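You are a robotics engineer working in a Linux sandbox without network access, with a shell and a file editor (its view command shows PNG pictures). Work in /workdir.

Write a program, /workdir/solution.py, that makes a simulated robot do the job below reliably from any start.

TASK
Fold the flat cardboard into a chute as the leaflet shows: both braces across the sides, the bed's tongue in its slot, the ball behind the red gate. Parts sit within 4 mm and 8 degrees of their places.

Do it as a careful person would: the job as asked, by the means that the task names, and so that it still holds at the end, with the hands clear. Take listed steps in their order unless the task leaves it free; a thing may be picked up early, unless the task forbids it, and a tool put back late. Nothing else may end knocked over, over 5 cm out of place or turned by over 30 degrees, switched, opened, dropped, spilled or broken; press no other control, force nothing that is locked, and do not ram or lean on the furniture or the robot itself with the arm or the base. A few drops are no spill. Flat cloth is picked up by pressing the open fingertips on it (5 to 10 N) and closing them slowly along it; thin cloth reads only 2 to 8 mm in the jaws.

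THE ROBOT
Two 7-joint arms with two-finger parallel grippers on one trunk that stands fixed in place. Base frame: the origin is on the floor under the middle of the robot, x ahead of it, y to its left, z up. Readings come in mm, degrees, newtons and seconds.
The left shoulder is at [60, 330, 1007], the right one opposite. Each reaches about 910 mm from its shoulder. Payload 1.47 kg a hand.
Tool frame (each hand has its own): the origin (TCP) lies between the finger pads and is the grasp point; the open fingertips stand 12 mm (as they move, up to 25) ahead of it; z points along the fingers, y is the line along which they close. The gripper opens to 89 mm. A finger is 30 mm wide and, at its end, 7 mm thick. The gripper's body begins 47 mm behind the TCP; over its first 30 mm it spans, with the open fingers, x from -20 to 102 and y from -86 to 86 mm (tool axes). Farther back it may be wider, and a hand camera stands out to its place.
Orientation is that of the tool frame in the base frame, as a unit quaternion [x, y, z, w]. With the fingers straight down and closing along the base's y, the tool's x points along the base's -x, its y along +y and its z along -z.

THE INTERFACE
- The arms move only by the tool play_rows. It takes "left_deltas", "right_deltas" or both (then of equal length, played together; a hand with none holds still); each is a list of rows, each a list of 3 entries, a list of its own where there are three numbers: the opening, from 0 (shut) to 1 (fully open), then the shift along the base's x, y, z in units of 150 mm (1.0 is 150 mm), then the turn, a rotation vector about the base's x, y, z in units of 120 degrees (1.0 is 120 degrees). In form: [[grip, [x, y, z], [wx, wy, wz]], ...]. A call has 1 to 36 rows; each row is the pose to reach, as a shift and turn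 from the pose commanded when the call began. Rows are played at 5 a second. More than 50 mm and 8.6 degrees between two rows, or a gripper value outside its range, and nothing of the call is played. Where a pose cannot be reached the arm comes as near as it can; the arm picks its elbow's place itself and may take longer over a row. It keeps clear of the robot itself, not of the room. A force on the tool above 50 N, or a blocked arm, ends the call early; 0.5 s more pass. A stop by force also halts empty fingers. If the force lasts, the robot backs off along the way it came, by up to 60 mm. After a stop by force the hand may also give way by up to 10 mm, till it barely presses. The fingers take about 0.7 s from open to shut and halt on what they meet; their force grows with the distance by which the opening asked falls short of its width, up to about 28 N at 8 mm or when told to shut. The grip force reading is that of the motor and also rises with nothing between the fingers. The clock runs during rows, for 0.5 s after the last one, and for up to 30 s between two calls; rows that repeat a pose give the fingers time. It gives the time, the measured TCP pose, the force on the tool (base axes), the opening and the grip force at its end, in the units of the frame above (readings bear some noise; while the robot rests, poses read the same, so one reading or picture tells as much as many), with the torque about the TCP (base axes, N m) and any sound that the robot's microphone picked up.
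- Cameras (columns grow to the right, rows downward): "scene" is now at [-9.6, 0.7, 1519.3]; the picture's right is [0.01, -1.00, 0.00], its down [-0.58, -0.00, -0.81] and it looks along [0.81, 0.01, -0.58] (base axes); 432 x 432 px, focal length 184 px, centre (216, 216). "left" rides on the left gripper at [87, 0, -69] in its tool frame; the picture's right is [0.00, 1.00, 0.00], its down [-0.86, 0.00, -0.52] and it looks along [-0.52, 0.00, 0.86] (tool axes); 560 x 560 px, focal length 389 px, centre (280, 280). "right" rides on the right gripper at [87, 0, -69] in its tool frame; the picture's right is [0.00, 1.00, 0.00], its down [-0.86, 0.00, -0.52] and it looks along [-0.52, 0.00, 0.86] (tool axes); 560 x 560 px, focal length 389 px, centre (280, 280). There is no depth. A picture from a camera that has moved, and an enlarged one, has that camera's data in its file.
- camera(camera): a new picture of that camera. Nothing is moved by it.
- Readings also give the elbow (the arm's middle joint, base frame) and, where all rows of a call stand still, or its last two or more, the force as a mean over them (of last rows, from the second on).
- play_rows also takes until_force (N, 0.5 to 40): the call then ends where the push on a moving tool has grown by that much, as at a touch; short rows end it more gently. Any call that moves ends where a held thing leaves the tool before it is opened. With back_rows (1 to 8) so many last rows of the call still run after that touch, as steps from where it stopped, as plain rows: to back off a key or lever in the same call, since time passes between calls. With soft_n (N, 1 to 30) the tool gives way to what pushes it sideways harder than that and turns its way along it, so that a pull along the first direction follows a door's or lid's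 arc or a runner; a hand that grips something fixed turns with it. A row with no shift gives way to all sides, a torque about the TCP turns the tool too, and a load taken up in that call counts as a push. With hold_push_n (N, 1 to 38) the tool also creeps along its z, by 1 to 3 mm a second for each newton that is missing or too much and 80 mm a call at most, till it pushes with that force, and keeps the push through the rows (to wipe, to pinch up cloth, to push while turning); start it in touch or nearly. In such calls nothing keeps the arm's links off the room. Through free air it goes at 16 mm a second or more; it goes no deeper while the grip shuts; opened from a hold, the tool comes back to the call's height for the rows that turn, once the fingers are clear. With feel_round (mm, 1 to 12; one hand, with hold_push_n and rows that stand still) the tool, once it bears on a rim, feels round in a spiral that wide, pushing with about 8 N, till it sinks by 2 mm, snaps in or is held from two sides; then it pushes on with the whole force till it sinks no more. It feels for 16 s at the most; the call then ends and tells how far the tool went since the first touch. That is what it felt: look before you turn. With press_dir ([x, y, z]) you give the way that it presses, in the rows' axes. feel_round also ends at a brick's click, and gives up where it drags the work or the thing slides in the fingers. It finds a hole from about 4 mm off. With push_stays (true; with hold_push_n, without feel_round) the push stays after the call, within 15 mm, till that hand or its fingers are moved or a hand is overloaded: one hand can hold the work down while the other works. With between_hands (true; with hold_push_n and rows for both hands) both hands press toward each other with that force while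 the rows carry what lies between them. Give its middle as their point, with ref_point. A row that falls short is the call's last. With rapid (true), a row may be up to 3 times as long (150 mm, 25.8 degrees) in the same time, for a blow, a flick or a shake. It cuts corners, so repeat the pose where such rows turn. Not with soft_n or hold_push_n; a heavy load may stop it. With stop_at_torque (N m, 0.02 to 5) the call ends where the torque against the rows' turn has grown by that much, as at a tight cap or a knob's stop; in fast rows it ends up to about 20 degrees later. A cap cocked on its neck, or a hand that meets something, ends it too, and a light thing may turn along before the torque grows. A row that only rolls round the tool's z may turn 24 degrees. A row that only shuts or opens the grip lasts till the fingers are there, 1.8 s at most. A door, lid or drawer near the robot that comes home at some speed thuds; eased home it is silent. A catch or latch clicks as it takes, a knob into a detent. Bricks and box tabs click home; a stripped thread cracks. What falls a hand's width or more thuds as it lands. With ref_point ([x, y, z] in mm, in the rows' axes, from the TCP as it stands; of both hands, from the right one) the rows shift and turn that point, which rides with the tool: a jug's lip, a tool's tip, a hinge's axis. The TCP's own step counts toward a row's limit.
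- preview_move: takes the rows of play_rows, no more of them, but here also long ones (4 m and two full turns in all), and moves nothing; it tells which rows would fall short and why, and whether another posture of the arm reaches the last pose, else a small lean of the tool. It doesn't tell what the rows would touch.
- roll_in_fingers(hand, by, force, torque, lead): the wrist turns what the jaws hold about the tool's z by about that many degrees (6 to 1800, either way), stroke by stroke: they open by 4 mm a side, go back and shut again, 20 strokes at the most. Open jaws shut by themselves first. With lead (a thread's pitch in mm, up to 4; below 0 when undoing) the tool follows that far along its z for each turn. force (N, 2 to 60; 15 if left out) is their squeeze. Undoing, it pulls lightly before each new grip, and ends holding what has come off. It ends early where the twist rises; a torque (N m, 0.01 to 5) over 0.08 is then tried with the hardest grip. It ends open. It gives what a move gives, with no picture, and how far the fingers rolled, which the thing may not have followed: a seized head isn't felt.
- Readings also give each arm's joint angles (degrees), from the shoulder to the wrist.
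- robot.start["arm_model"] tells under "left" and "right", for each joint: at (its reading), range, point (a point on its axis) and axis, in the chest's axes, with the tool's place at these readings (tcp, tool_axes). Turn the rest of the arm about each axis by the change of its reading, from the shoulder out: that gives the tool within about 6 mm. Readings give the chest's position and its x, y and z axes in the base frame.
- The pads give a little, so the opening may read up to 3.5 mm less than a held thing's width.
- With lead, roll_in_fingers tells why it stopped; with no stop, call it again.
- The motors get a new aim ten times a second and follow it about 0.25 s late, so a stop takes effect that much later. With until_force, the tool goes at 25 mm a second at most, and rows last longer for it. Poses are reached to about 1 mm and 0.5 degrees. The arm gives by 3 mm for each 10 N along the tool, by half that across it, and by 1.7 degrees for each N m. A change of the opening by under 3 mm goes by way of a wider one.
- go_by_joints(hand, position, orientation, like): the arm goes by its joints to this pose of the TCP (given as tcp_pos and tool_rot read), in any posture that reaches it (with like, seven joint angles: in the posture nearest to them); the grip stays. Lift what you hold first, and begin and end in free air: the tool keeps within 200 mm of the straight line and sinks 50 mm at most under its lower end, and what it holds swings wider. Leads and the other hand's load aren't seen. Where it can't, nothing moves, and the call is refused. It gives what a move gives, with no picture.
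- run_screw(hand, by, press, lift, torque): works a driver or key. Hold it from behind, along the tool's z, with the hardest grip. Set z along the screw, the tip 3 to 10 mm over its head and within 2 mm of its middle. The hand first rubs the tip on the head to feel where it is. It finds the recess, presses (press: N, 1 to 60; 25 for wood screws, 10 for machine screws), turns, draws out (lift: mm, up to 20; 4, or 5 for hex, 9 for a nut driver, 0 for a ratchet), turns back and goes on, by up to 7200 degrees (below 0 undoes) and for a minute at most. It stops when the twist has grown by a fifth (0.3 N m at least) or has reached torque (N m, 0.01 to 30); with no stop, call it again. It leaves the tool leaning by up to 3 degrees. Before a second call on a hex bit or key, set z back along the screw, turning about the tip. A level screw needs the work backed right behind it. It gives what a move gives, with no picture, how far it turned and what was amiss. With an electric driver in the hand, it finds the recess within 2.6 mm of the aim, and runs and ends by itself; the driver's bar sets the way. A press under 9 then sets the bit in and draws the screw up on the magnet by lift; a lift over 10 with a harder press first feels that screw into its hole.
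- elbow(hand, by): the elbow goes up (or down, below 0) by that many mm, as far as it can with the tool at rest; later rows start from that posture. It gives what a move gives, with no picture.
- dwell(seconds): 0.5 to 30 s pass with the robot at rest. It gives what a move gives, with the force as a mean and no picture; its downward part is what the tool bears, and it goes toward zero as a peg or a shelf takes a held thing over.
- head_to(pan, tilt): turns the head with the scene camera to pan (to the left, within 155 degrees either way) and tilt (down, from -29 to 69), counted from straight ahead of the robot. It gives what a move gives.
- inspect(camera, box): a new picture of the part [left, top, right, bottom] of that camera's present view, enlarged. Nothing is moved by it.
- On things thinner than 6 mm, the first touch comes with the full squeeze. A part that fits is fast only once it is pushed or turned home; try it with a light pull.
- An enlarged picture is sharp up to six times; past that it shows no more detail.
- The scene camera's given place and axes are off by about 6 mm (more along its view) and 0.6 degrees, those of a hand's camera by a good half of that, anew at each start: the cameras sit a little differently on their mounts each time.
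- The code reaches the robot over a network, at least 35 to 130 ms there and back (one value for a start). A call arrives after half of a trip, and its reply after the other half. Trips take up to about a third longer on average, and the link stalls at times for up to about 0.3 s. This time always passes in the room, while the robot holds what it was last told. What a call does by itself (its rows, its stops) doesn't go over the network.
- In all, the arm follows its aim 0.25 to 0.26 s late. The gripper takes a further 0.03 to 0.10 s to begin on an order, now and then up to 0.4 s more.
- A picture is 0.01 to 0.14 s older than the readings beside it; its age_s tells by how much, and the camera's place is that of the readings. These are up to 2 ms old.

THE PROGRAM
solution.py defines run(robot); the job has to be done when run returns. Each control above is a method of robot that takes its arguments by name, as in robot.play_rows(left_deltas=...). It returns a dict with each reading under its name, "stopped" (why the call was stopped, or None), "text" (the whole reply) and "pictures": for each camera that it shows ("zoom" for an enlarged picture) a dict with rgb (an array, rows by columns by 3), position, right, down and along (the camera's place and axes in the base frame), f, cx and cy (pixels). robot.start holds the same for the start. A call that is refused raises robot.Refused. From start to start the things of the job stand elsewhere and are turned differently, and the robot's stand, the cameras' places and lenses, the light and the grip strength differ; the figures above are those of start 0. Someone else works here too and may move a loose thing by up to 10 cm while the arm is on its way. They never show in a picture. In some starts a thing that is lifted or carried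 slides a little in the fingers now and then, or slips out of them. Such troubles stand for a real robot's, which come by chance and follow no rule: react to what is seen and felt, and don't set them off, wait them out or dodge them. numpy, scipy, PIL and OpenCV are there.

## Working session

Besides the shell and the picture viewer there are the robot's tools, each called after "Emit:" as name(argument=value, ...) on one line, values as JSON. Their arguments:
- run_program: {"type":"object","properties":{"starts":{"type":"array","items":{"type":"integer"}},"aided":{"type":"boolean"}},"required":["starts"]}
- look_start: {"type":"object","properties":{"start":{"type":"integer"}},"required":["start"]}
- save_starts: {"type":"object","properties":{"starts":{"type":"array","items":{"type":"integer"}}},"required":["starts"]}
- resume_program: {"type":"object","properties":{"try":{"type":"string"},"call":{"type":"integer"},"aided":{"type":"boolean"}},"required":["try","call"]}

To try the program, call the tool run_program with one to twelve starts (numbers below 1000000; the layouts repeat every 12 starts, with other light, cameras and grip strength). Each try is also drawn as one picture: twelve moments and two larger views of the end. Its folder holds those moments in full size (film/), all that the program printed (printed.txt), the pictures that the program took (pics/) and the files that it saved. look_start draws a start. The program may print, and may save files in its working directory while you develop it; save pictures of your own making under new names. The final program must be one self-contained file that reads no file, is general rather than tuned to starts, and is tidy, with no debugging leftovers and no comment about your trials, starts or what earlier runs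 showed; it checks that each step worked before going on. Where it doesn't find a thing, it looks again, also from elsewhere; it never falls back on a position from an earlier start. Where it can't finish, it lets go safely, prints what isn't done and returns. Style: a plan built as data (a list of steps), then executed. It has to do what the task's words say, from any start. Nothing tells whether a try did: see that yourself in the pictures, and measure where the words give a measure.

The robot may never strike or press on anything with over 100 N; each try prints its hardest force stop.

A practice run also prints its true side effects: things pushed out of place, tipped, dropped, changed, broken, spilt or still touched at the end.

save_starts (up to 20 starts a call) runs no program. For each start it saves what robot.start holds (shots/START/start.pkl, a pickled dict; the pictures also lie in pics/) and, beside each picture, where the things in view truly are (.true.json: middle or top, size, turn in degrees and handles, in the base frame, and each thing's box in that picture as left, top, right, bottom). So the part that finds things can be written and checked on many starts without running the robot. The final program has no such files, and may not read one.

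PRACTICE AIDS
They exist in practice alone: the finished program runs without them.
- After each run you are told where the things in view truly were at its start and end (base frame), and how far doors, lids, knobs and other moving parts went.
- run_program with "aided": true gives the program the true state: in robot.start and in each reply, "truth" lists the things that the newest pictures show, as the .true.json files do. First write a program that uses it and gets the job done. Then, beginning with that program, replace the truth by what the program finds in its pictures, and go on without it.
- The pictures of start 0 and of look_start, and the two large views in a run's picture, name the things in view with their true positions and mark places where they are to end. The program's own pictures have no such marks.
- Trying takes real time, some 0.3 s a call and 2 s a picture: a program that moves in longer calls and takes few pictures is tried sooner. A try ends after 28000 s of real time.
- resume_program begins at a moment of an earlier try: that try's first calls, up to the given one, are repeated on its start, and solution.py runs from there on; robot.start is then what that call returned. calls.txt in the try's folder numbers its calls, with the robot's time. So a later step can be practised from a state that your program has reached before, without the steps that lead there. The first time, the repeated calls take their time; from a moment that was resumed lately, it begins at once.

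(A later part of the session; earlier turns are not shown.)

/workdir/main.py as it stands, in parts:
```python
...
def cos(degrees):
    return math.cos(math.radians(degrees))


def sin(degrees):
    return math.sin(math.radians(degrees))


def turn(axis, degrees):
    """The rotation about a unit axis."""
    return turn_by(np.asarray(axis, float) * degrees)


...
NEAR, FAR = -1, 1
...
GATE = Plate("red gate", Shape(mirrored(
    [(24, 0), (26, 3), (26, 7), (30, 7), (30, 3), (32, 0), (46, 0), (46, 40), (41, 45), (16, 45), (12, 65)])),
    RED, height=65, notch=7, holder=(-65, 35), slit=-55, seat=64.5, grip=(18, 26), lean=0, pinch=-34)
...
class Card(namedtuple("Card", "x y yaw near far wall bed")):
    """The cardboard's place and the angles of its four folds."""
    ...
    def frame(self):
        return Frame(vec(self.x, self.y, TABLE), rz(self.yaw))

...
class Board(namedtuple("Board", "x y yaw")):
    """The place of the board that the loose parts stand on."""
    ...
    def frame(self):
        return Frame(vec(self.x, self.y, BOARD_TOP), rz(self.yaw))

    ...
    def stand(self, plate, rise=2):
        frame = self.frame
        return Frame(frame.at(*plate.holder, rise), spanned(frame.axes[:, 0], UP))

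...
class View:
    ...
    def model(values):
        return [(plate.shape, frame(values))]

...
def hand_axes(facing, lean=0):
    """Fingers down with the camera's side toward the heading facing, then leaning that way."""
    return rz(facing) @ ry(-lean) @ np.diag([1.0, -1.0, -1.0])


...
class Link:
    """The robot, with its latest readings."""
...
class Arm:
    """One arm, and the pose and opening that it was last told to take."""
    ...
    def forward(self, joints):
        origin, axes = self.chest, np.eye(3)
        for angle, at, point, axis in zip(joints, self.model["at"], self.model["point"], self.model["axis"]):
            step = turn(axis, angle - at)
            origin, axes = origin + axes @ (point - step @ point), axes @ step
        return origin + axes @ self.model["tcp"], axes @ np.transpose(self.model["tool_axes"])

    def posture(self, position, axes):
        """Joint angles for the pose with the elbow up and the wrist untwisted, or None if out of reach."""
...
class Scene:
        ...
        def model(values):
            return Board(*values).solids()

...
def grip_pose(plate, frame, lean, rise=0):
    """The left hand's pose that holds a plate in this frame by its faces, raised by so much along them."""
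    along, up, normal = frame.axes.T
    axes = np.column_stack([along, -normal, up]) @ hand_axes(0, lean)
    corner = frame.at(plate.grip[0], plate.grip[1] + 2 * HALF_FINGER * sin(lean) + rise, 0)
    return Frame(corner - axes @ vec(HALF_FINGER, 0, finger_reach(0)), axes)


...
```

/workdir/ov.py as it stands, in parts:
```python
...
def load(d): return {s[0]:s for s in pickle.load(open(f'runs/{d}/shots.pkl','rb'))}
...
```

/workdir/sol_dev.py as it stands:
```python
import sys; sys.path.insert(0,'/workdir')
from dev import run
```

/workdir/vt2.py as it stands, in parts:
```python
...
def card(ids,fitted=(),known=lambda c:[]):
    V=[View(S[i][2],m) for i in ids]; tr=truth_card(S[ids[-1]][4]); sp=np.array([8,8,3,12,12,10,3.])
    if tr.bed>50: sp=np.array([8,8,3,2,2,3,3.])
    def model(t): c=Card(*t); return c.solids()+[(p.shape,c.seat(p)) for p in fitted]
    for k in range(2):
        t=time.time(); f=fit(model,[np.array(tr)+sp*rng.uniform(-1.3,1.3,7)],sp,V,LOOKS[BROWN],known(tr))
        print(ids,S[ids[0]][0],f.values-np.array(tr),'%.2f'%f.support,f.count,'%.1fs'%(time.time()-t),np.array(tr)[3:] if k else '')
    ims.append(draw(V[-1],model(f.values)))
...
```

View /workdir/runs/072_start53/film.png

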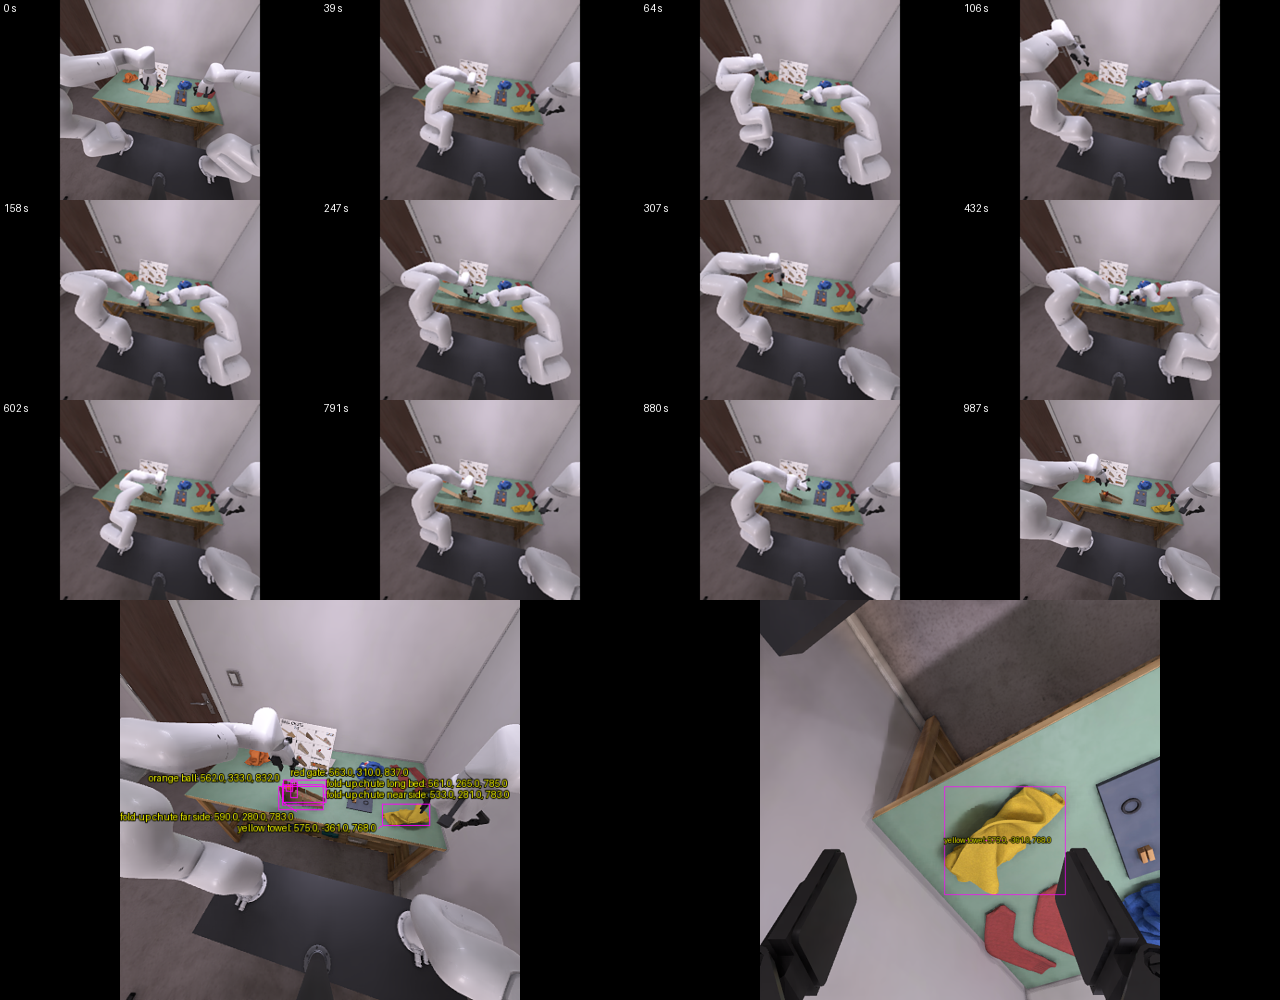

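View /workdir/runs/072_start57/film.png

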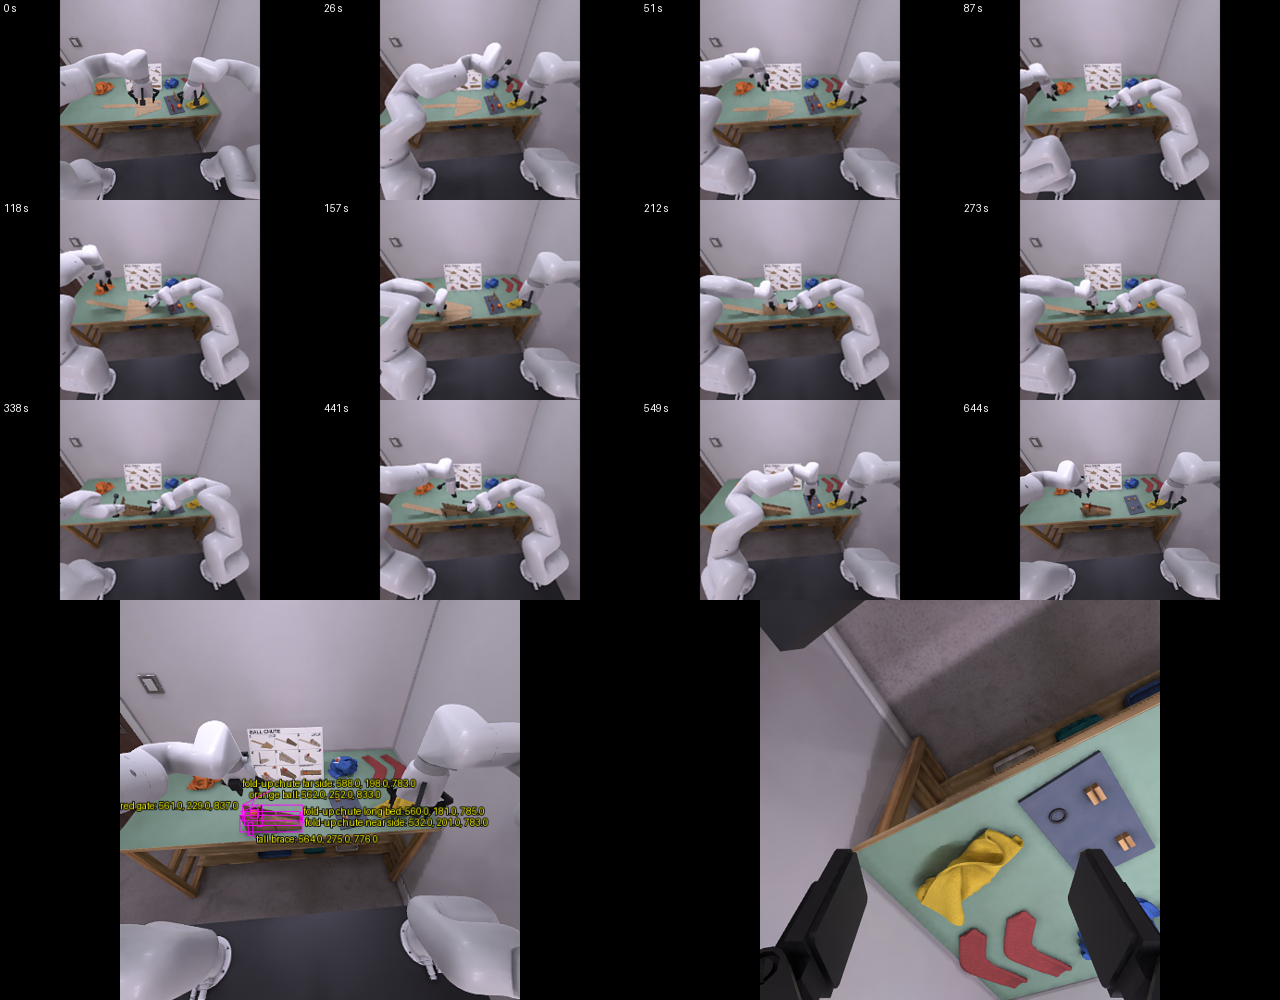

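```bash
cd /workdir && python - <<'E'
from PIL import Image
import glob
ims=[]
for s in range(48,60):
    f=sorted(glob.glob(f'runs/072_start{s}/pics/*left.png'))
    ims.append(Image.open(f[-2]).convert('RGB'))
W=Image.new('RGB',(4*400,3*400))
for i,im in enumerate(ims): W.paste(im.crop((60,20,500,460)).resize((400,400)),(i%4*400,i//4*400))
W.save('m.png')
E
grep -n -i "reach\|stopp\|thud" runs/072_start57/calls.txt | cut -c1-250 | head; head -c 600 runs/072_start57/calls.txt; for s in 50 52 53 54 56; do echo == $s; grep -n -i "reach\|stopp\|thud" runs/072_start$s/calls.txt | grep -v "as much as" | cut -c1-200 | head; done
```

```text
1 3.5 s go_by_joints
2 5.5 s go_by_joints
3 6.8 s go_by_joints
4 8.1 s go_by_joints
5 9.2 s dwell
6 9.3 s camera
7 13.8 s go_by_joints
8 14.9 s dwell
9 15.0 s camera
10 17.8 s go_by_joints
11 19.1 s dwell
12 19.2 s camera
13 21.5 s go_by_joints
14 22.7 s dwell
15 22.8 s camera
16 26.4 s go_by_joints
17 27.5 s dwell
18 27.6 s camera
19 31.2 s go_by_joints
20 32.3 s dwell
21 32.4 s camera
22 35.4 s go_by_joints
23 36.5 s dwell
24 36.6 s camera
25 39.0 s play_rows
26 40.5 s play_rows
27 41.7 s play_rows
28 45.1 s play_rows
29 46.7 s play_rows
30 48.1 s play_rows
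31 50.5 s go_by_joints
32 51.6 s d== 50
== 52
== 53
== 54
== 56
```

View /workdir/m.png

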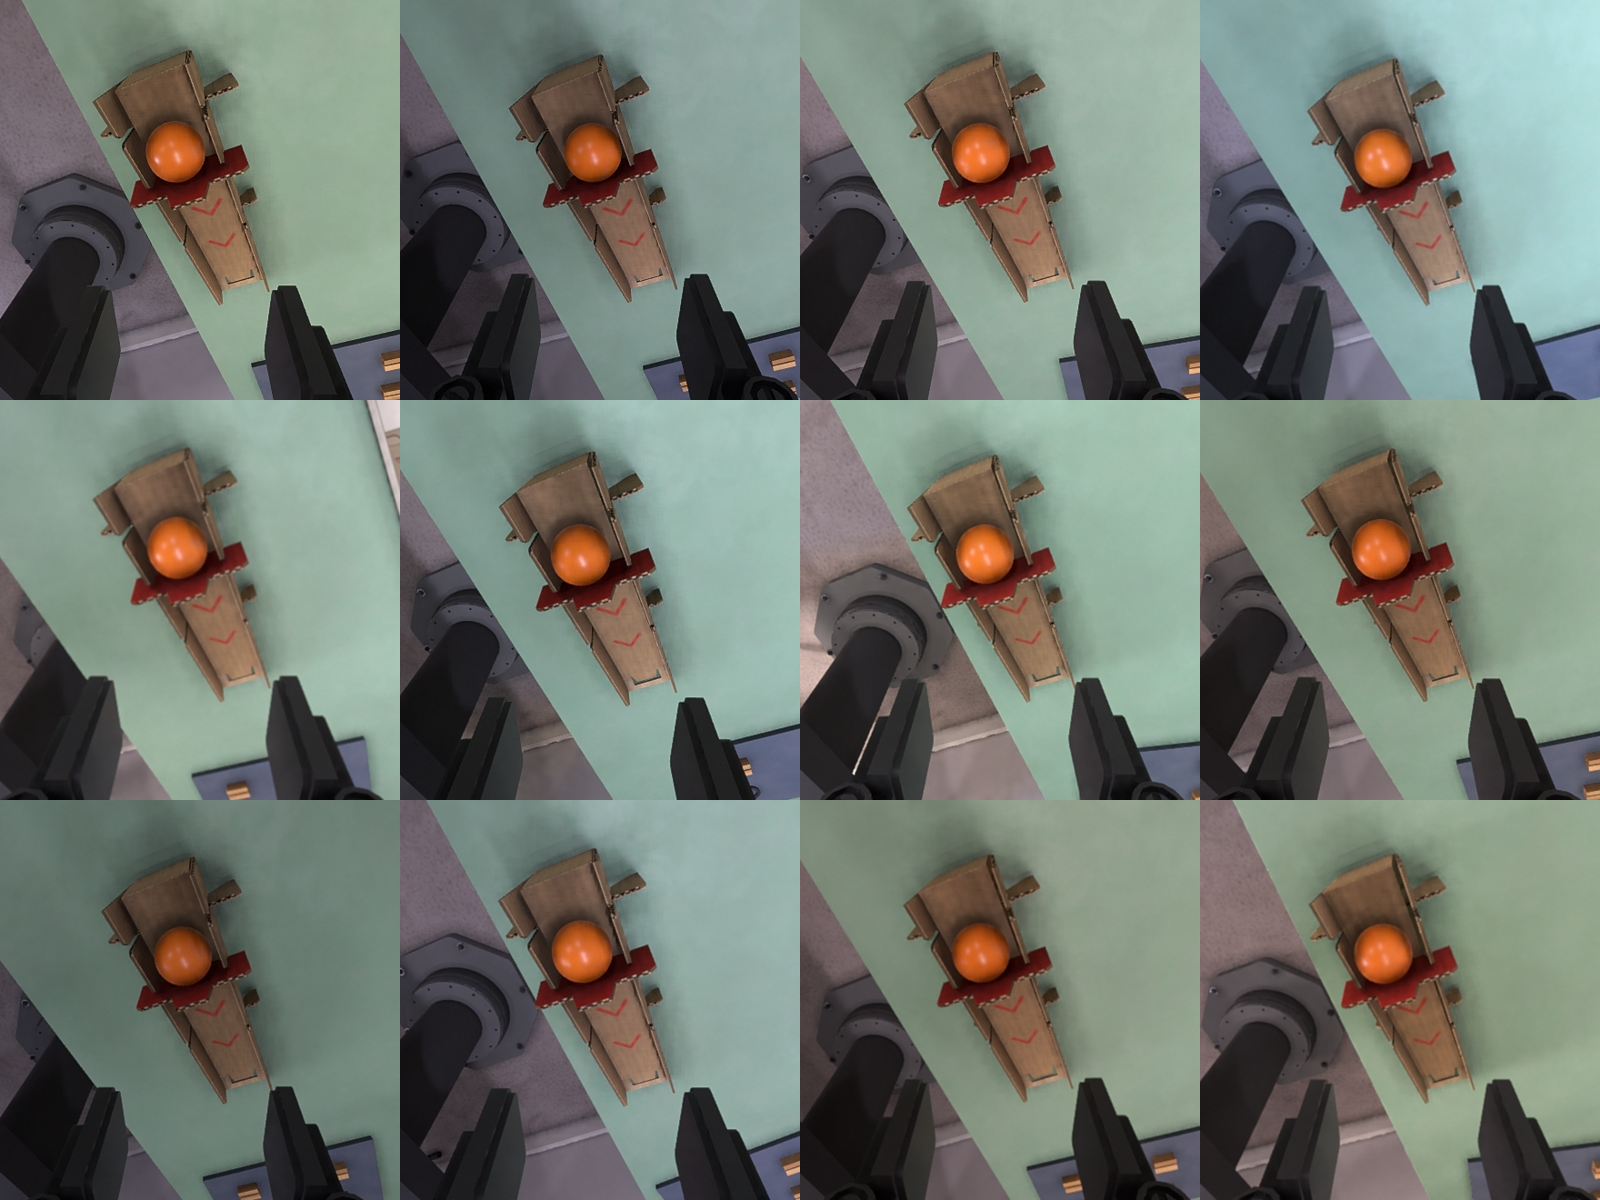

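```bash
cd /workdir && cp solution.py good_072.py && cp -r src src_072 && sed -i 's/^DROP=1/DROP=0/' dev.py && cp sol_dev.py solution.py && cat br.sh seg.sh
```

```text
#!/bin/bash
# brief logs of a run number: only troubles
for d in $(ls -d /workdir/runs/$1_start$4* | sort -V); do echo "--- $(basename $d)"; grep -v "^==" $d/log.txt | grep -E "BAD|FORCE|STOP|REFUSED|^[a-zA-Z]|Error|reach" | grep -vE "dev drop|fit_plate.* s0\.[0-3].*BAD|^slide|^[a-z].*held thing" | sed -E -e 's/([0-9]{2,})\.[0-9]/\1/g' -e 's/\.0([] ,])/\1/g' -e 's/ +/ /g' -e 's/; the commanded.*//' -e 's/^Not done: ([^;]*).*/NOT DONE \1/' -e 's/stopped in row//' -e 's/The chute is built.*/OK/' | cut -c1-${2:-150} | uniq | head -${3:-14}; done
#!/bin/bash
# seg.sh run_start 'from pattern' lines
grep -A$3 -m1 -E "$2" /workdir/runs/$1/log.txt | grep -vE "find_board|fit_ball" | sed -E -e 's/([0-9]{2,})\.[0-9]/\1/g' -e 's/\.0([] ,])/\1/g' -e 's/ +/ /g' -e 's/; the commanded.*//' | cut -c1-${4:-140}
```

Emit:
run_program(starts=[57,50,56], aided=true)

```text
start 57: the program ran to its end; ended at 644 s after 354 calls; force stops 0; side effects: none; picture: runs/073_start57/film.png
truly, at the start (base frame, mm): fold-up chute middle [649.0, 67.0, 741.0], turned -92.0 degrees; tall brace middle [705.0, -220.0, 785.0], turned 9.0 degrees; low brace middle [699.0, -150.0, 767.0], turned 9.0 degrees; red gate middle [571.0, -171.0, 784.0], turned 9.0 degrees; orange ball middle [587.0, -239.0, 771.0], turned -81.0 degrees; small parts board middle [641.0, -195.0, 751.0], turned -81.0 degrees; fold-up chute near side middle [580.0, 95.0, 741.0], turned to 0.0 degrees (shut 90.0, open 0.0); yellow towel middle [625.0, -461.0, 768.0]
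truly, at the end (base frame, mm): fold-up chute middle [562.0, 175.0, 741.0], turned -92.0 degrees; tall brace middle [565.0, 274.0, 776.0], turned -1.0 degrees; low brace middle [562.0, 164.0, 758.0], turned -2.0 degrees; red gate middle [563.0, 229.0, 837.0], turned -2.0 degrees; orange ball middle [563.0, 252.0, 834.0], turned -58.0 degrees; fold-up chute near side middle [534.0, 200.0, 783.0], turned to 89.3 degrees (shut 90.0, open 0.0); fold-up chute long bed middle [562.0, 179.0, 785.0], turned to 106.1 degrees (shut 109.0, open 0.0); fold-up chute far side middle [591.0, 198.0, 783.0], turned to 89.5 degrees (shut 90.0, open 0.0); fold-up chute back wall middle [565.0, 302.0, 784.0], turned to 92.8 degrees (shut 90.0, open 0.0)
truly, parts that move: fold-up chute near side turns from 90 (shut) to 0 (open) degrees: 0 at the start, 0 to 119.1 on the way, 89.3 at the end; fold-up chute long bed turns from 109 (shut) to 0 (open) degrees: 0 at the start, -2.2 to 106.4 on the way, 106.1 at the end; fold-up chute back wall turns from 90 (shut) to 0 (open) degrees: -0 at the start, -0 to 112 on the way, 92.8 at the end; fold-up chute far side turns from 90 (shut) to 0 (open) degrees: 0 at the start, 0 to 125.8 on the way, 89.5 at the end

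start 50: the program ran to its end; ended at 654 s after 357 calls; force stops 0; side effects: none; picture: runs/073_start50/film.png
truly, at the start (base frame, mm): fold-up chute middle [604.0, 121.0, 741.0], turned -102.0 degrees; tall brace middle [710.0, -177.0, 785.0], turned -6.0 degrees; low brace middle [723.0, -108.0, 767.0], turned -6.0 degrees; red gate middle [594.0, -94.0, 784.0], turned -6.0 degrees; orange ball middle [591.0, -164.0, 771.0], turned -96.0 degrees; fold-up chute near side middle [540.0, 159.0, 741.0], turned to 0.0 degrees (shut 90.0, open 0.0); small parts board middle [655.0, -136.0, 751.0], turned -96.0 degrees; fold-up chute far side middle [677.0, 131.0, 741.0], turned to 0.0 degrees (shut 90.0, open 0.0); yellow towel middle [575.0, -411.0, 768.0]; fold-up chute back wall middle [639.0, 290.0, 741.0], turned to -0.0 degrees (shut 90.0, open 0.0)
truly, at the end (base frame, mm): fold-up chute middle [563.0, 222.0, 741.0], turned -91.0 degrees; tall brace middle [565.0, 322.0, 776.0], turned -1.0 degrees; low brace middle [563.0, 211.0, 758.0], turned -1.0 degrees; red gate middle [564.0, 276.0, 837.0], turned -1.0 degrees; orange ball middle [564.0, 299.0, 834.0], turned -82.0 degrees; fold-up chute near side middle [535.0, 247.0, 783.0], turned to 89.4 degrees (shut 90.0, open 0.0); fold-up chute long bed middle [563.0, 227.0, 785.0], turned to 106.6 degrees (shut 109.0, open 0.0); fold-up chute far side middle [592.0, 246.0, 783.0], turned to 89.4 degrees (shut 90.0, open 0.0); fold-up chute back wall middle [566.0, 350.0, 784.0], turned to 92.3 degrees (shut 90.0, open 0.0); yellow towel middle [575.0, -411.0, 768.0]
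truly, parts that move: fold-up chute near side turns from 90 (shut) to 0 (open) degrees: 0 at the start, 0 to 121.8 on the way, 89.4 at the end; fold-up chute far side turns from 90 (shut) to 0 (open) degrees: 0 at the start, 0 to 124 on the way, 89.4 at the end; fold-up chute back wall turns from 90 (shut) to 0 (open) degrees: -0 at the start, -0 to 112 on the way, 92.3 at the end; fold-up chute long bed turns from 109 (shut) to 0 (open) degrees: 0 at the start, -2.1 to 106.7 on the way, 106.6 at the end

start 56: the program ran to its end; ended at 689 s after 375 calls; force stops 2, the hardest at 50 N; side effects: none; picture: runs/073_start56/film.png
truly, at the start (base frame, mm): fold-up chute middle [601.0, 202.0, 741.0], turned -109.0 degrees; tall brace middle [612.0, -120.0, 785.0], turned -4.0 degrees; low brace middle [621.0, -50.0, 767.0], turned -4.0 degrees; red gate middle [491.0, -42.0, 784.0], turned -4.0 degrees; orange ball middle [492.0, -113.0, 771.0], turned -94.0 degrees; yellow towel middle [525.0, -361.0, 768.0]; small parts board middle [554.0, -81.0, 751.0], turned -94.0 degrees; fold-up chute near side middle [543.0, 247.0, 741.0], turned to 0.0 degrees (shut 90.0, open 0.0); fold-up chute far side middle [676.0, 203.0, 741.0], turned to 0.0 degrees (shut 90.0, open 0.0); fold-up chute back wall middle [656.0, 365.0, 741.0], turned to -0.0 degrees (shut 90.0, open 0.0)
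truly, at the end (base frame, mm): fold-up chute middle [559.0, 276.0, 741.0], turned -93.0 degrees; tall brace middle [563.0, 377.0, 776.0], turned -3.0 degrees; low brace middle [558.0, 265.0, 758.0], turned -3.0 degrees; red gate middle [561.0, 330.0, 837.0], turned -3.0 degrees; orange ball middle [563.0, 353.0, 833.0], turned -45.0 degrees; fold-up chute near side middle [531.0, 302.0, 783.0], turned to 89.0 degrees (shut 90.0, open 0.0); fold-up chute long bed middle [559.0, 284.0, 785.0], turned to 108.6 degrees (shut 109.0, open 0.0); fold-up chute far side middle [588.0, 299.0, 783.0], turned to 89.7 degrees (shut 90.0, open 0.0); fold-up chute back wall middle [565.0, 406.0, 784.0], turned to 90.3 degrees (shut 90.0, open 0.0); yellow towel middle [525.0, -361.0, 768.0]; chute leaflet middle [884.0, 193.0, 873.0], turned -93.0 degrees
truly, parts that move: fold-up chute near side turns from 90 (shut) to 0 (open) degrees: 0 at the start, 0 to 117.8 on the way, 89 at the end; fold-up chute far side turns from 90 (shut) to 0 (open) degrees: 0 at the start, -0.1 to 126.8 on the way, 89.7 at the end; fold-up chute back wall turns from 90 (shut) to 0 (open) degrees: -0 at the start, -0 to 112 on the way, 90.3 at the end; fold-up chute long bed turns from 109 (shut) to 0 (open) degrees: 0 at the start, -2.8 to 108.7 on the way, 108.6 at the end
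```

```bash
cd /workdir && cp good_072.py solution.py; ./seg.sh 073_start57 '== .*slide' 22 170; echo; ./seg.sh 073_start57 '== .*red gate' 24 220; echo; ./seg.sh 073_start50 '== .*slide' 25 170; echo;  ./br.sh 073 170 20 50; ./seg.sh 073_start56 '== .*slide' 60 200
```

```text
== #21 t=31 slide the cardboard within reach
 #24 confirm_card [646 67 -92 0.2 0.5 -0.2 0.1] err [-2.1 0.6 -0.2 0.2 0.5 -0.2 0.1] s1.00 n284
 #26 touch left True left [-0.2 -0.9 8.6] w54
 #36 observe_card [614 142 -92 0.3 0.2 -0 0.2] err [-1.7 -0.3 -0.2 0.2 0.2 -0 0.2] s1.00 n786
slide the cardboard within reach: the check failed
 #39 confirm_card [613 142 -92 0.1 0.3 -0.2 0.1] err [-2.3 -0.2 -0.2 0 0.3 -0.2 0.1] s1.00 n271
 #41 touch left True left [0.3 0.5 8.5] w54
 #51 observe_card [609 158 -91 0.4 0.4 -0.4 1] err [-1.5 0.2 -0.2 0.3 0.4 -0.4 1] s1.00 n771
== #51 t=75 crease the back wall's fold
 #56 touch right True left [-0.1 -0.7 10] w0.0
 #59 confirm_card [612 159 -91 -0.7 -0.7 -0.4 0.5] err [-1.9 -1.6 -0.1 -0.8 -0.8 -0.4 0.5] s0.99 n238
 #61 touch left True left [-0.3 -0.2 6.8] w70
 #77 observe_card [609 159 -91 0.1 0.2 25 -3.5] err [-2.1 -0.5 -0.1 0.1 0.2 0.9 -1.5] s1.00 n652
== #77 t=127 crease the sides' folds
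 #81 confirm_card [610 159 -91 -0.1 0 24 -1.8] err [-2 -0.3 -0.1 -0.1 0 -0.3 0.2] s1.00 n181
 #95 observe_card [551 167 -89 19 18 24 -3.2] err [-1.7 0.3 -0.1 0.4 0.6 0.6 -1.3] s1.00 n468
== #95 t=166 fold up the near side
 #99 touch right True left [0.4 -0.9 10] w0.0
 #102 confirm_card [553 169 -89 19 17 24 -3.3] err [-1.1 -0.1 0 0.8 0.2 0.6 -1.5] s1.00 n197
 #108 touch left True left [-6.2 -0.7 -0.5] w0.0
 #120 observe_card [557 169 -92 66 17 25 -2.9] err [-1.8 -0.2 -0 0.9 0.9 0.3 -1.3] s1.00 n540
== #120 t=229 fold up the far side
 #123 touch right True left [0.9 1.3 10] w0.0

== #274 t=524 fit the red gate
 #277 fit_plate [569 -171 783 -1.4 0.1 0 0] red gate err [-1.4 -0.3 -1] s1.00 n69
 #282 fit_plate [569 -170 785 1.4 0.1 -0.1 0] red gate err [-1.4 0.5 1.6] s0.90 n114
 #288 board_rise [638 -194 9 -0.8] s1.00 n41
 ! #289 left hand out of reach, approached as far as the arm can: row 3 (row 3: the arm is stretched; short by 17 mm and 0 degrees)
 #289 play failed left miss [-1.8 1.1 -16] F [0.8, -0.2, 0.4] joints [44, 70, -0.1, 23, -0.1, 86, 53]
fit the red gate: the left hand fell short
 #296 observe_card [559 175 -91 88 89 92 108] err [-2.1 -0.7 -0.5 0.5 -0.2 -0.2 2.4] s0.98 n599
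 #300 confirm_card [559 175 -91 89 88 92 108] err [-2.8 -0.8 -0.6 1.1 -0.5 -0.1 2.6] s0.97 n207
 #302 touch left True left [-0.4 0.2 9] w2.8
 #305 touch left False left [0.8 -0.1 2.4] w2.8
 #314 observe_card [560 175 -91 90 88 92 108] err [-1.8 -0.8 0.5 0.2 0.2 -0 1.9] s0.98 n662
 #318 touch left True left [0 -0.3 7.8] w0.0
== #319 t=593 set the ball behind the gate
 #334 confirm_card [559 175 -91 90 88 92 108] err [-2.4 -0.5 0.4 0.9 -0.5 -0 1.9] s0.99 n211
 #336 touch left False left [0.7 -0.7 -0.8] w42
 #345 observe_card [560 173 -91 89 89 92 108] err [-2 -1.1 0.5 0.5 -0.2 -0.1 1.9] s0.99 n670
== #347 t=637 see that the tongue is still in its slot
 #353 observe_card [560 174 -91 89 89 92 107] err [-2 -0.9 0.5 0.3 0 -0 1.6] s0.98 n653
The chute is built and the ball is behind its gate.

== #21 t=31 slide the cardboard within reach
 #24 confirm_card [602 120 -101 -0.1 -0.1 -0.3 0.3] err [-1.1 -0.8 0.3 -0.1 -0.1 -0.3 0.3] s1.00 n302
 #26 touch left True left [-0 0 8.6] w54
 #36 observe_card [597 192 -97 0.1 0 -0.7 0.7] err [-1.1 -0.4 -0 0.1 0 -0.7 0.7] s1.00 n799
slide the cardboard within reach: the check failed
 #39 confirm_card [597 192 -97 0 0.2 -0.3 0.5] err [-1.2 -0.3 0 0 0.2 -0.3 0.5] s1.00 n296
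 #41 touch left True left [0.8 0 8.5] w54
 #51 observe_card [598 210 -94 0.2 -0 -0.2 -0.9] err [-1.2 -0.5 -0 0.1 -0.1 -0.2 -0.9] s1.00 n801
== #51 t=75 crease the back wall's fold
 #56 touch right True left [0.2 0.7 10] w0.1
 #59 confirm_card [601 211 -93 -0.2 -0.4 -0.2 0.1] err [-0.4 -2.9 0.1 -0.3 -0.4 -0.2 0.1] s0.99 n234
 #61 touch left True left [-0.3 -0.5 5.5] w70
 #77 observe_card [598 211 -93 0.1 -0.3 24 -3.6] err [-0.5 -1.4 0.3 0.1 -0.3 0.6 -1.6] s1.00 n703
== #77 t=125 crease the sides' folds
 #81 confirm_card [599 212 -93 0 -0.1 23 -1.5] err [0 -0.9 0.3 0 -0.1 -0.7 0.5] s1.00 n208
 STOP #84 stopped in row 11 (left hand): the held thing left the tool
 #84 play failed left miss [-34 0.3 13] F [0, -0.6, 0.8] joints [67, 72, -73, 145, -24, -43, 163]
crease the sides' folds: stopped in row 11 (left hand): the held thing left the tool
 #91 observe_card [610 210 -90 7.8 0 30 -3.5] err [-1 -0.9 0.2 0.4 -0.1 -0.7 -2.1] s1.00 n725
 #94 confirm_card [610 210 -90 7.6 0.1 30 -1] err [-0.6 -0.1 0.2 0.2 -0 -0.6 0.4] s0.99 n261
 #108 observe_card [553 216 -88 18 18 25 -1.2] err [-1 -0.4 0.6 0.7 0.3 -0.6 0.2] s1.00 n601
== #108 t=187 fold up the near side
 #112 touch right True left [0.8 -0.7 10] w0.1
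 #115 confirm_card [555 219 -88 18 17 25 -1] err [-0.6 -0.9 -0.3 0.4 -0 -1 0.4] s1.00 n277
 #121 touch left True left [-3.3 -0 0.9] w0.3
 #133 observe_card [558 218 -91 67 16 25 -1.5] err [-1.3 -1.1 0 0.6 -0.1 -1 -0.2] s0.99 n690

--- 073_start50
 STOP #84  11 (left hand): the held thing left the tool
OK
== #21 t=32 slide the cardboard within reach
 #24 confirm_card [599 201 -108 0.2 0.8 0.2 -0.8] err [-1.9 -0.2 0.4 0.2 0.8 0.2 -0.8] s1.00 n310
 #26 touch left True left [0.2 0.5 8.5] w54
 #36 observe_card [591 226 -101 0.2 0.3 -0.2 1.1] err [-2.6 0.8 -0.3 0.2 0.3 -0.2 1.1] s1.00 n770
slide the cardboard within reach: the check failed
 #39 confirm_card [591 226 -101 0.2 0.7 0 0.2] err [-2.7 0.8 -0.3 0.2 0.7 0 0.2] s1.00 n314
 #41 touch left True left [0.6 0.4 8.5] w54
 #51 observe_card [591 234 -97 0.3 0.3 -0.4 1.2] err [-2 0.3 0.4 0.2 0.3 -0.4 1.2] s1.00 n772
== #51 t=74 crease the back wall's fold
 #56 touch right True left [1 0.1 10] w0.0
 #59 confirm_card [594 236 -97 -0.8 -1 -0.4 0.6] err [-2 -0.9 -0.5 -0.9 -1.1 -0.4 0.6] s1.00 n234
 #61 touch left True left [-0.6 -0.7 6.6] w71
 #77 observe_card [591 235 -97 -0.1 -0.2 23 -1.9] err [-2.6 -0.1 -0.2 -0.1 -0.2 -0.8 0.2] s1.00 n703
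== #77 t=126 crease the sides' folds
 #81 confirm_card [592 236 -97 0.1 -0.4 23 -2.1] err [-1.9 0.2 -0.2 0.1 -0.4 -0.4 -0] s1.00 n208
 STOP #84 stopped in row 6 (left hand): the force on the tool passed its limit at 50 N (the readings are from after the 
 #84 play failed left miss [-23 2.7 4.6] F [-3.2, 0.6, 8] joints [26, 30, -41, 126, -77, -3.7, 161]
crease the sides' folds: stopped in row 6 (left hand): the force on the tool passed its limit at 50 N (the readings are from after the stop)
 #85 touch left True left [-1 0.4 22] w50
 #93 observe_card [587 236 -94 7.8 0.2 23 -1] err [-2.5 0.8 0.4 0.2 0.1 -0.6 1.1] s0.99 n706
 #96 confirm_card [588 237 -94 7.8 -0.2 23 -1.3] err [-1.8 1.1 0.4 0.2 -0.3 -0.6 0.8] s1.00 n196
 STOP #99 stopped in row 6 (left hand): the force on the tool passed its limit at 50 N (the readings are from after the 
 #99 play failed left miss [-23 0.3 4.4] F [-1, 0, 5.9] joints [27, 28, -40, 128, -81, 0.1, 168]
crease the sides' folds: stopped in row 6 (left hand): the force on the tool passed its limit at 50 N (the readings are from after the stop)
 #100 touch left True left [0.8 -0.3 22] w50
 #108 observe_card [585 237 -91 8.4 0.6 22 -0.9] err [-2.3 0.5 -0.3 0.1 0.6 -1 1.3] s0.99 n704
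 #111 confirm_card [586 237 -91 8.3 -0.5 23 -1] err [-1.9 0.6 -0.4 0 -0.5 -0.8 1.2] s0.99 n189
 #125 observe_card [549 268 -89 21 18 23 -3.8] err [-2.3 0.7 0.4 0.5 0.1 -0 -1.8] s0.99 n673
== #125 t=217 fold up the near side
 #129 touch right True left [-0.1 -0.4 10] w0.0
 #132 confirm_card [552 272 -89 20 17 23 -3.2] err [-2.5 0 -0.5 0.1 0.1 -0.2 -1.2] s0.99 n299
 #138 touch left True left [-6.6 0.1 1] w0.2
 #150 observe_card [555 271 -92 64 16 23 -1.2] err [-1.7 0.1 -0.4 0.7 0.9 -0.7 0.3] s1.00 n672
== #150 t=280 fold up the far side
 #153 touch right True left [0.4 0.7 10] w0.0
 #156 confirm_card [557 273 -92 64 15 23 -1.7] err [-2.1 0.3 -0.2 0.6 -0.4 -1.1 -0.2] s1.00 n336
 #162 touch left True left [6.8 0.7 -0.4] w0.2
 #174 observe_card [555 272 -92 63 71 24 -2.6] err [-2.4 0.7 -0 0.8 0 -0.2 -1.2] s1.00 n700
== #174 t=341 fit the tall brace
 #178 fit_plate [610 -120 784 0.3 0.2 -0.1 0] tall brace err [-1.8 -0.8 -0.6] s1.00 n95
 #183 fit_plate [609 -118 785 1.1 0 0.1 0] tall brace err [-2.8 1.1 0.9] s0.95 n189
 #189 board_rise [552 -81 -3.7 -0] s1.00 n70
 #193 confirm_card [555 273 -91 63 71 23 -0.7] err [-2.2 1.3 0.2 0.9 -0.7 -0.9 0.7] s0.92 n151
 #201 confirm_card [553 272 -92 90 90 25 -2.4] err [-1.4 0.4 -0 0.3 -0.1 -0.4 -1] s0.99 n226
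 #203 touch left False left [0.3 0.8 -0.6] w2.8
 #216 observe_card [554 273 -92 88 89 24 -1.5] err [-2.5 -0 -0.2 0.4 -0.1 -1.2 -0.1] s0.99 n696
 #220 touch left True left [-0 0.2 7.5] w0.1
== #221 t=428 fit the low brace
 #224 fit_plate [619 -51 766 0.6 0.6 -0.2 0] low brace err [-1.6 -1 -0.1] s1.00 n53
 #229 fit_plate [618 -50 768 -0.1 0 0 0] low brace err [-2.4 -0.1 1.5] s0.89 n87
 #235 board_rise [552 -80 -3.5 -0.3] s0.98 n65
 #240 confirm_card [555 273 -92 88 89 24 -2.3] err [-2.7 0.3 -0.2 0.6 -0.3 -0.9 -0.9] s0.89 n232
 #242 touch left False left [0 0.2 0.7] w2.8
 #251 observe_card [555 273 -92 88 89 24 0.7] err [-2.6 0.6 -0.3 0.4 -0.1 -1.5 2.1] s1.00 n701
 #255 touch left True left [0.9 0.1 7.4] w0.0
== #256 t=490 fold the bed over and latch its tongue
 #260 touch right True left [0.8 0.4 10] w0.0
 #267 observe_card [558 276 -92 88 89 25 -1.9] err [-2.7 0.2 -0.1 0.6 -0.2 0.1 -0.5] s0.99 n659
 sweep [562 277 -92 87 89 109 7.7]
```

```bash
cd /workdir && cat > y1.py <<'EOF'
import pickle,numpy as np
import main as M
from main import *
np.set_printoptions(precision=0,suppress=True,linewidth=200)
st=pickle.load(open('shots/0/start.pkl','rb'))
class R: start=st
L=Link(R); a=Arm(L,'left')
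print(a.model['range'])
def track(q,poses):
    out=[]
    for p,ax in poses:
        q0=q.copy()
        def m(j):
            at,t=a.forward(j); return np.concatenate([at-p,300*(t-ax).ravel(),0.03*(j-q0)])
        q=least_squares(m,q0).x; out.append(q)
    return np.array(out)
def path(card,side,angle,flip):
    axes=hand_axes(card.yaw+180,card.wall)
    if flip: axes=axes*(-1,-1,1)
    spot=card.frame.at(-130-58*cos(card.wall),0,1.5+58*sin(card.wall))-axes[:,2]*9
    fr=card.frame; hinge=fr.at(0,side*28,1.5)
    return [(hinge+turn(fr.axes[:,0],-side*x)@(spot-hinge),turn(fr.axes[:,0],-side*x)@axes) for x in np.linspace(0,angle,10)]
if __name__=='__main__':
  for c in (Card(592,236,-97,0,0,23,0),Card(599,212,-93,0,0,23,0),Card(610,160,-90,0,0,23,0),Card(555,240,-90,0,0,23,0)):
    for flip in (0,1):
        P=path(c,NEAR,50,flip); q=a.posture(P[0][0]-P[0][1][:,2]*120,P[0][1]); T=track(q,P)
        print(c[:3],flip); print(T[[0,3,6,9]])
  for c in (Card(550,170,-90,0,0,23,0),Card(550,320,-90,0,0,23,0)):
    for flip in (0,1):
        P=path(c,FAR,43,flip); q=a.posture(P[0][0]-P[0][1][:,2]*120,P[0][1]); T=track(q,P)
        print('far',c[:3],flip); print(T[[0,3,6,9]])
EOF
python y1.py; grep -l "crease the sides' folds:" runs/0[5-7]*/log.txt runs/0[5-7]*/printed.txt | wc -l;  grep -h "crease the sides' folds:" runs/0[5-7]*/log.txt runs/0[5-7]*/printed.txt | cut -c1-110 | sort | uniq -c; ls -d runs/0[5-7]* | wc -l
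```

```text
[[-175.0, 175.0], [-116.0, 118.0], [-175.0, 175.0], [-3.0, 181.0], [-175.0, 175.0], [-95.0, 178.0], [-175.0, 175.0]]
(592, 236, -97) 0
[[   2.   32.   -5.  110.  -33.   39.  107.]
 [   8.   26.  -16.  124.  -50.   16.  128.]
 [   6.   25.  -18.  124. -119.    8.  199.]
 [  -5.   21.   -2.  133. -155.   29.  240.]]
(592, 236, -97) 1
[[   2.   32.   -5.  110.  -33.   39.  -73.]
 [   8.   26.  -16.  124.  -50.   16.  -52.]
 [   6.   25.  -18.  124. -119.    8.   19.]
 [  -5.   21.   -2.  133. -155.   29.   60.]]
(599, 212, -93) 0
[[   5.   32.   -5.  109.  -31.   42.  112.]
 [  11.   25.  -15.  124.  -50.   20.  134.]
 [  16.   24.  -24.  127. -107.   11.  195.]
 [   9.   20.  -12.  134. -144.   30.  238.]]
(599, 212, -93) 1
[[   5.   32.   -5.  109.  -31.   42.  -68.]
 [  11.   25.  -15.  124.  -50.   20.  -46.]
 [  16.   24.  -24.  127. -107.   11.   15.]
 [   9.   20.  -12.  134. -144.   30.   58.]]
(610, 160, -90) 0
[[  10.   33.   -4.  106.  -29.   47.  117.]
 [  17.   26.  -13.  122.  -47.   26.  140.]
 [  27.   24.  -26.  128.  -90.   16.  188.]
 [  26.   22.  -20.  134. -128.   30.  233.]]
(610, 160, -90) 1
[[  10.   33.   -4.  106.  -29.   47.  -63.]
 [  17.   26.  -13.  122.  -47.   26.  -40.]
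 [  27.   24.  -26.  128.  -90.   16.    9.]
 [  26.   22.  -20.  134. -128.   30.   53.]]
(555, 240, -90) 0
[[   2.   25.   -5.  121.  -35.   38.  115.]
 [   7.   18.  -16.  134.  -60.   19.  143.]
 [   6.   16.  -16.  136. -116.   16.  201.]
 [   3.   14.   -8.  145. -147.   34.  240.]]
(555, 240, -90) 1
[[   2.   25.   -5.  121.  -35.   38.  -65.]
 [   7.   18.  -16.  134.  -60.   19.  -37.]
 [   6.   16.  -16.  136. -116.   16.   21.]
 [   3.   14.   -8.  145. -147.   34.   60.]]
far (550, 170, -90) 0
[[ 10.  24.  -5. 121. -32.  42. 121.]
 [  8.  32.  -1. 105. -24.  61. 108.]
 [  7.  45.  -0.  85. -20.  82.  99.]
 [  7.  63.  -1.  56. -18. 106.  90.]]
far (550, 170, -90) 1
[[ 10.  24.  -5. 121. -32.  42. -59.]
 [  8.  32.  -1. 105. -24.  61. -72.]
 [  7.  45.  -0.  85. -20.  82. -81.]
 [  7.  63.  -1.  56. -18. 106. -90.]]
far (550, 320, -90) 0
[[ -8.  25.  -6. 121. -37.  34. 108.]
 [ -8.  33.  -2. 105. -29.  56.  97.]
 [ -6.  45.  -2.  86. -26.  77.  89.]
 [ -4.  62.  -3.  59. -25.  99.  79.]]
far (550, 320, -90) 1
[[  -8.   25.   -6.  121.  -37.   34.  -72.]
 [  -8.   33.   -2.  105.  -29.   56.  -83.]
 [  -6.   45.   -2.   86.  -26.   77.  -91.]
 [  -4.   62.   -3.   59.  -25.   99. -101.]]
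6
      1 crease the sides' folds: stopped in row 11 (left hand): the held thing left the tool; the commanded pose is no
      1 crease the sides' folds: stopped in row 13 (left hand): the held thing left the tool; the commanded pose is no
      3 crease the sides' folds: stopped in row 6 (left hand): the force on the tool passed its limit at 50 N (the rea
      2 crease the sides' folds: the check failed
107
```

Emit:
save_starts(starts=[57])

```text
shots/57: start.pkl, pics/000_scene.true.json, pics/000_right.true.json, pics/000_left.true.json
```

```bash
cd /workdir && cat > y2.py <<'EOF'
import pickle,numpy as np
from main import *
np.set_printoptions(precision=1,suppress=True,linewidth=200)
st=pickle.load(open('shots/57/start.pkl','rb'))
class R: start=st
L=Link(R); a=Arm(L,'left')
print(st['chest position'],st['chest axes'],a.shoulder)
print(a.forward([44, 70, -0.1, 23, -0.1, 86, 53]))
b=Board(638,-194,9); fr=b.stand(GATE); print(fr.origin)
for lean in (0,2,4,6):
  for rise in (0,30,60,80,85,100):
    p=grip_pose(GATE,fr,lean,rise); print(lean,rise,p.origin,a.posture(*p))
EOF
python y2.py; grep -n -B12 -A3 "#289 play" runs/073_start57/log.txt | cut -c1-200 | tail -8
```

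```text
[0.0, -0.1, 1006.9] [[1.0, -0.0002, 0.0], [0.0002, 1.0, 0.0], [0.0, 0.0, 1.0]] [  60.   329.9 1006.9]
(array([ 578.5, -169.3,  871.7]), array([[ 1. ,  0.2,  0. ],
       [ 0.2, -1. , -0. ],
       [ 0. ,  0. , -1. ]]))
[ 568.3 -169.6  752. ]
0 0 [ 571.3 -169.1  802.4] [44.3 65.6 -0.  42.2 -0.  72.2 53.3]
0 30 [ 571.3 -169.1  832.4] [44.3 64.6 -0.  39.1 -0.  76.3 53.3]
0 60 [ 571.3 -169.1  862.4] [44.3 65.4 -0.  32.7 -0.  81.9 53.3]
0 80 [ 571.3 -169.1  882.4] [44.3 67.9 -0.1 25.   0.1 87.1 53.3]
0 85 [ 571.3 -169.1  887.4] None
0 100 [ 571.3 -169.1  902.4] None
2 0 [ 570.5 -169.3  802.9] [44.9 62.8 -0.2 47.5 -1.5 68.5 54.4]
2 30 [ 570.5 -169.3  832.9] [44.9 61.4 -0.2 45.1 -1.5 72.3 54.3]
2 60 [ 570.5 -169.3  862.9] [44.9 60.9 -0.2 41.  -1.5 76.8 54.2]
2 80 [ 570.5 -169.3  882.9] [44.9 61.6 -0.2 36.6 -1.5 80.6 54.1]
2 85 [ 570.5 -169.3  887.9] [45.  62.  -0.2 35.1 -1.5 81.8 54.1]
2 100 [ 570.5 -169.3  902.9] [45.  64.7 -0.2 27.6 -1.5 86.5 53.9]
4 0 [ 569.6 -169.4  803.4] [45.6 60.6 -0.4 51.7 -3.2 65.4 55.6]
4 30 [ 569.6 -169.4  833.4] [45.6 58.9 -0.4 49.8 -3.1 69.  55.4]
4 60 [ 569.6 -169.4  863.4] [45.6 58.  -0.4 46.6 -3.1 73.1 55.2]
4 80 [ 569.6 -169.4  883.4] [45.6 58.  -0.4 43.4 -3.  76.4 55.1]
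4 85 [ 569.6 -169.4  888.4] [45.6 58.1 -0.4 42.4 -3.  77.3 55. ]
4 100 [ 569.6 -169.4  903.4] [45.6 58.7 -0.4 38.8 -3.  80.2 54.9]
6 0 [ 568.9 -169.5  803.8] [46.2 58.7 -0.7 55.4 -4.9 62.5 57. ]
6 30 [ 568.9 -169.5  833.8] [46.2 56.9 -0.6 53.7 -4.8 66.  56.7]
6 60 [ 568.9 -169.5  863.8] [46.2 55.7 -0.6 50.9 -4.7 70.  56.4]
6 80 [ 568.9 -169.5  883.8] [46.3 55.3 -0.6 48.3 -4.6 72.9 56.2]
6 85 [ 568.9 -169.5  888.8] [46.3 55.3 -0.6 47.5 -4.6 73.7 56.1]
6 100 [ 568.9 -169.5  903.8] [46.3 55.5 -0.6 44.8 -4.6 76.3 55.9]
62-  #277 fit_plate [569.6 -171.3 783.0 -1.4 0.1 0.0 0.0] red gate err [-1.4 -0.3 -1.0] s1.00 n69
63-  #282 fit_plate [569.6 -170.5 785.6 1.4 0.1 -0.1 0.0] red gate err [-1.4 0.5 1.6] s0.90 n114
64-  #288 board_rise [638.6 -194.2 9.0 -0.8]  s1.00 n41
65-  ! #289 left hand out of reach, approached as far as the arm can: row 3 (row 3: the arm is stretched; short by 17.0 mm and 0.0 degrees)
66:  #289 play failed left miss [-1.8 1.1 -16.4] F [0.8, -0.2, 0.4] joints [44.4, 70.1, -0.1, 23.4, -0.1, 86.9, 53.5]
67-fit the red gate: the left hand fell short
68-  #296 observe_card [559.9 175.3 -91.5 88.8 89.1 92.7 108.6] err [-2.1 -0.7 -0.5 0.5 -0.2 -0.2 2.4] s0.98 n599
69-  #300 confirm_card [559.2 175.2 -91.6 89.4 88.8 92.8 108.8] err [-2.8 -0.8 -0.6 1.1 -0.5 -0.1 2.6] s0.97 n207
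```

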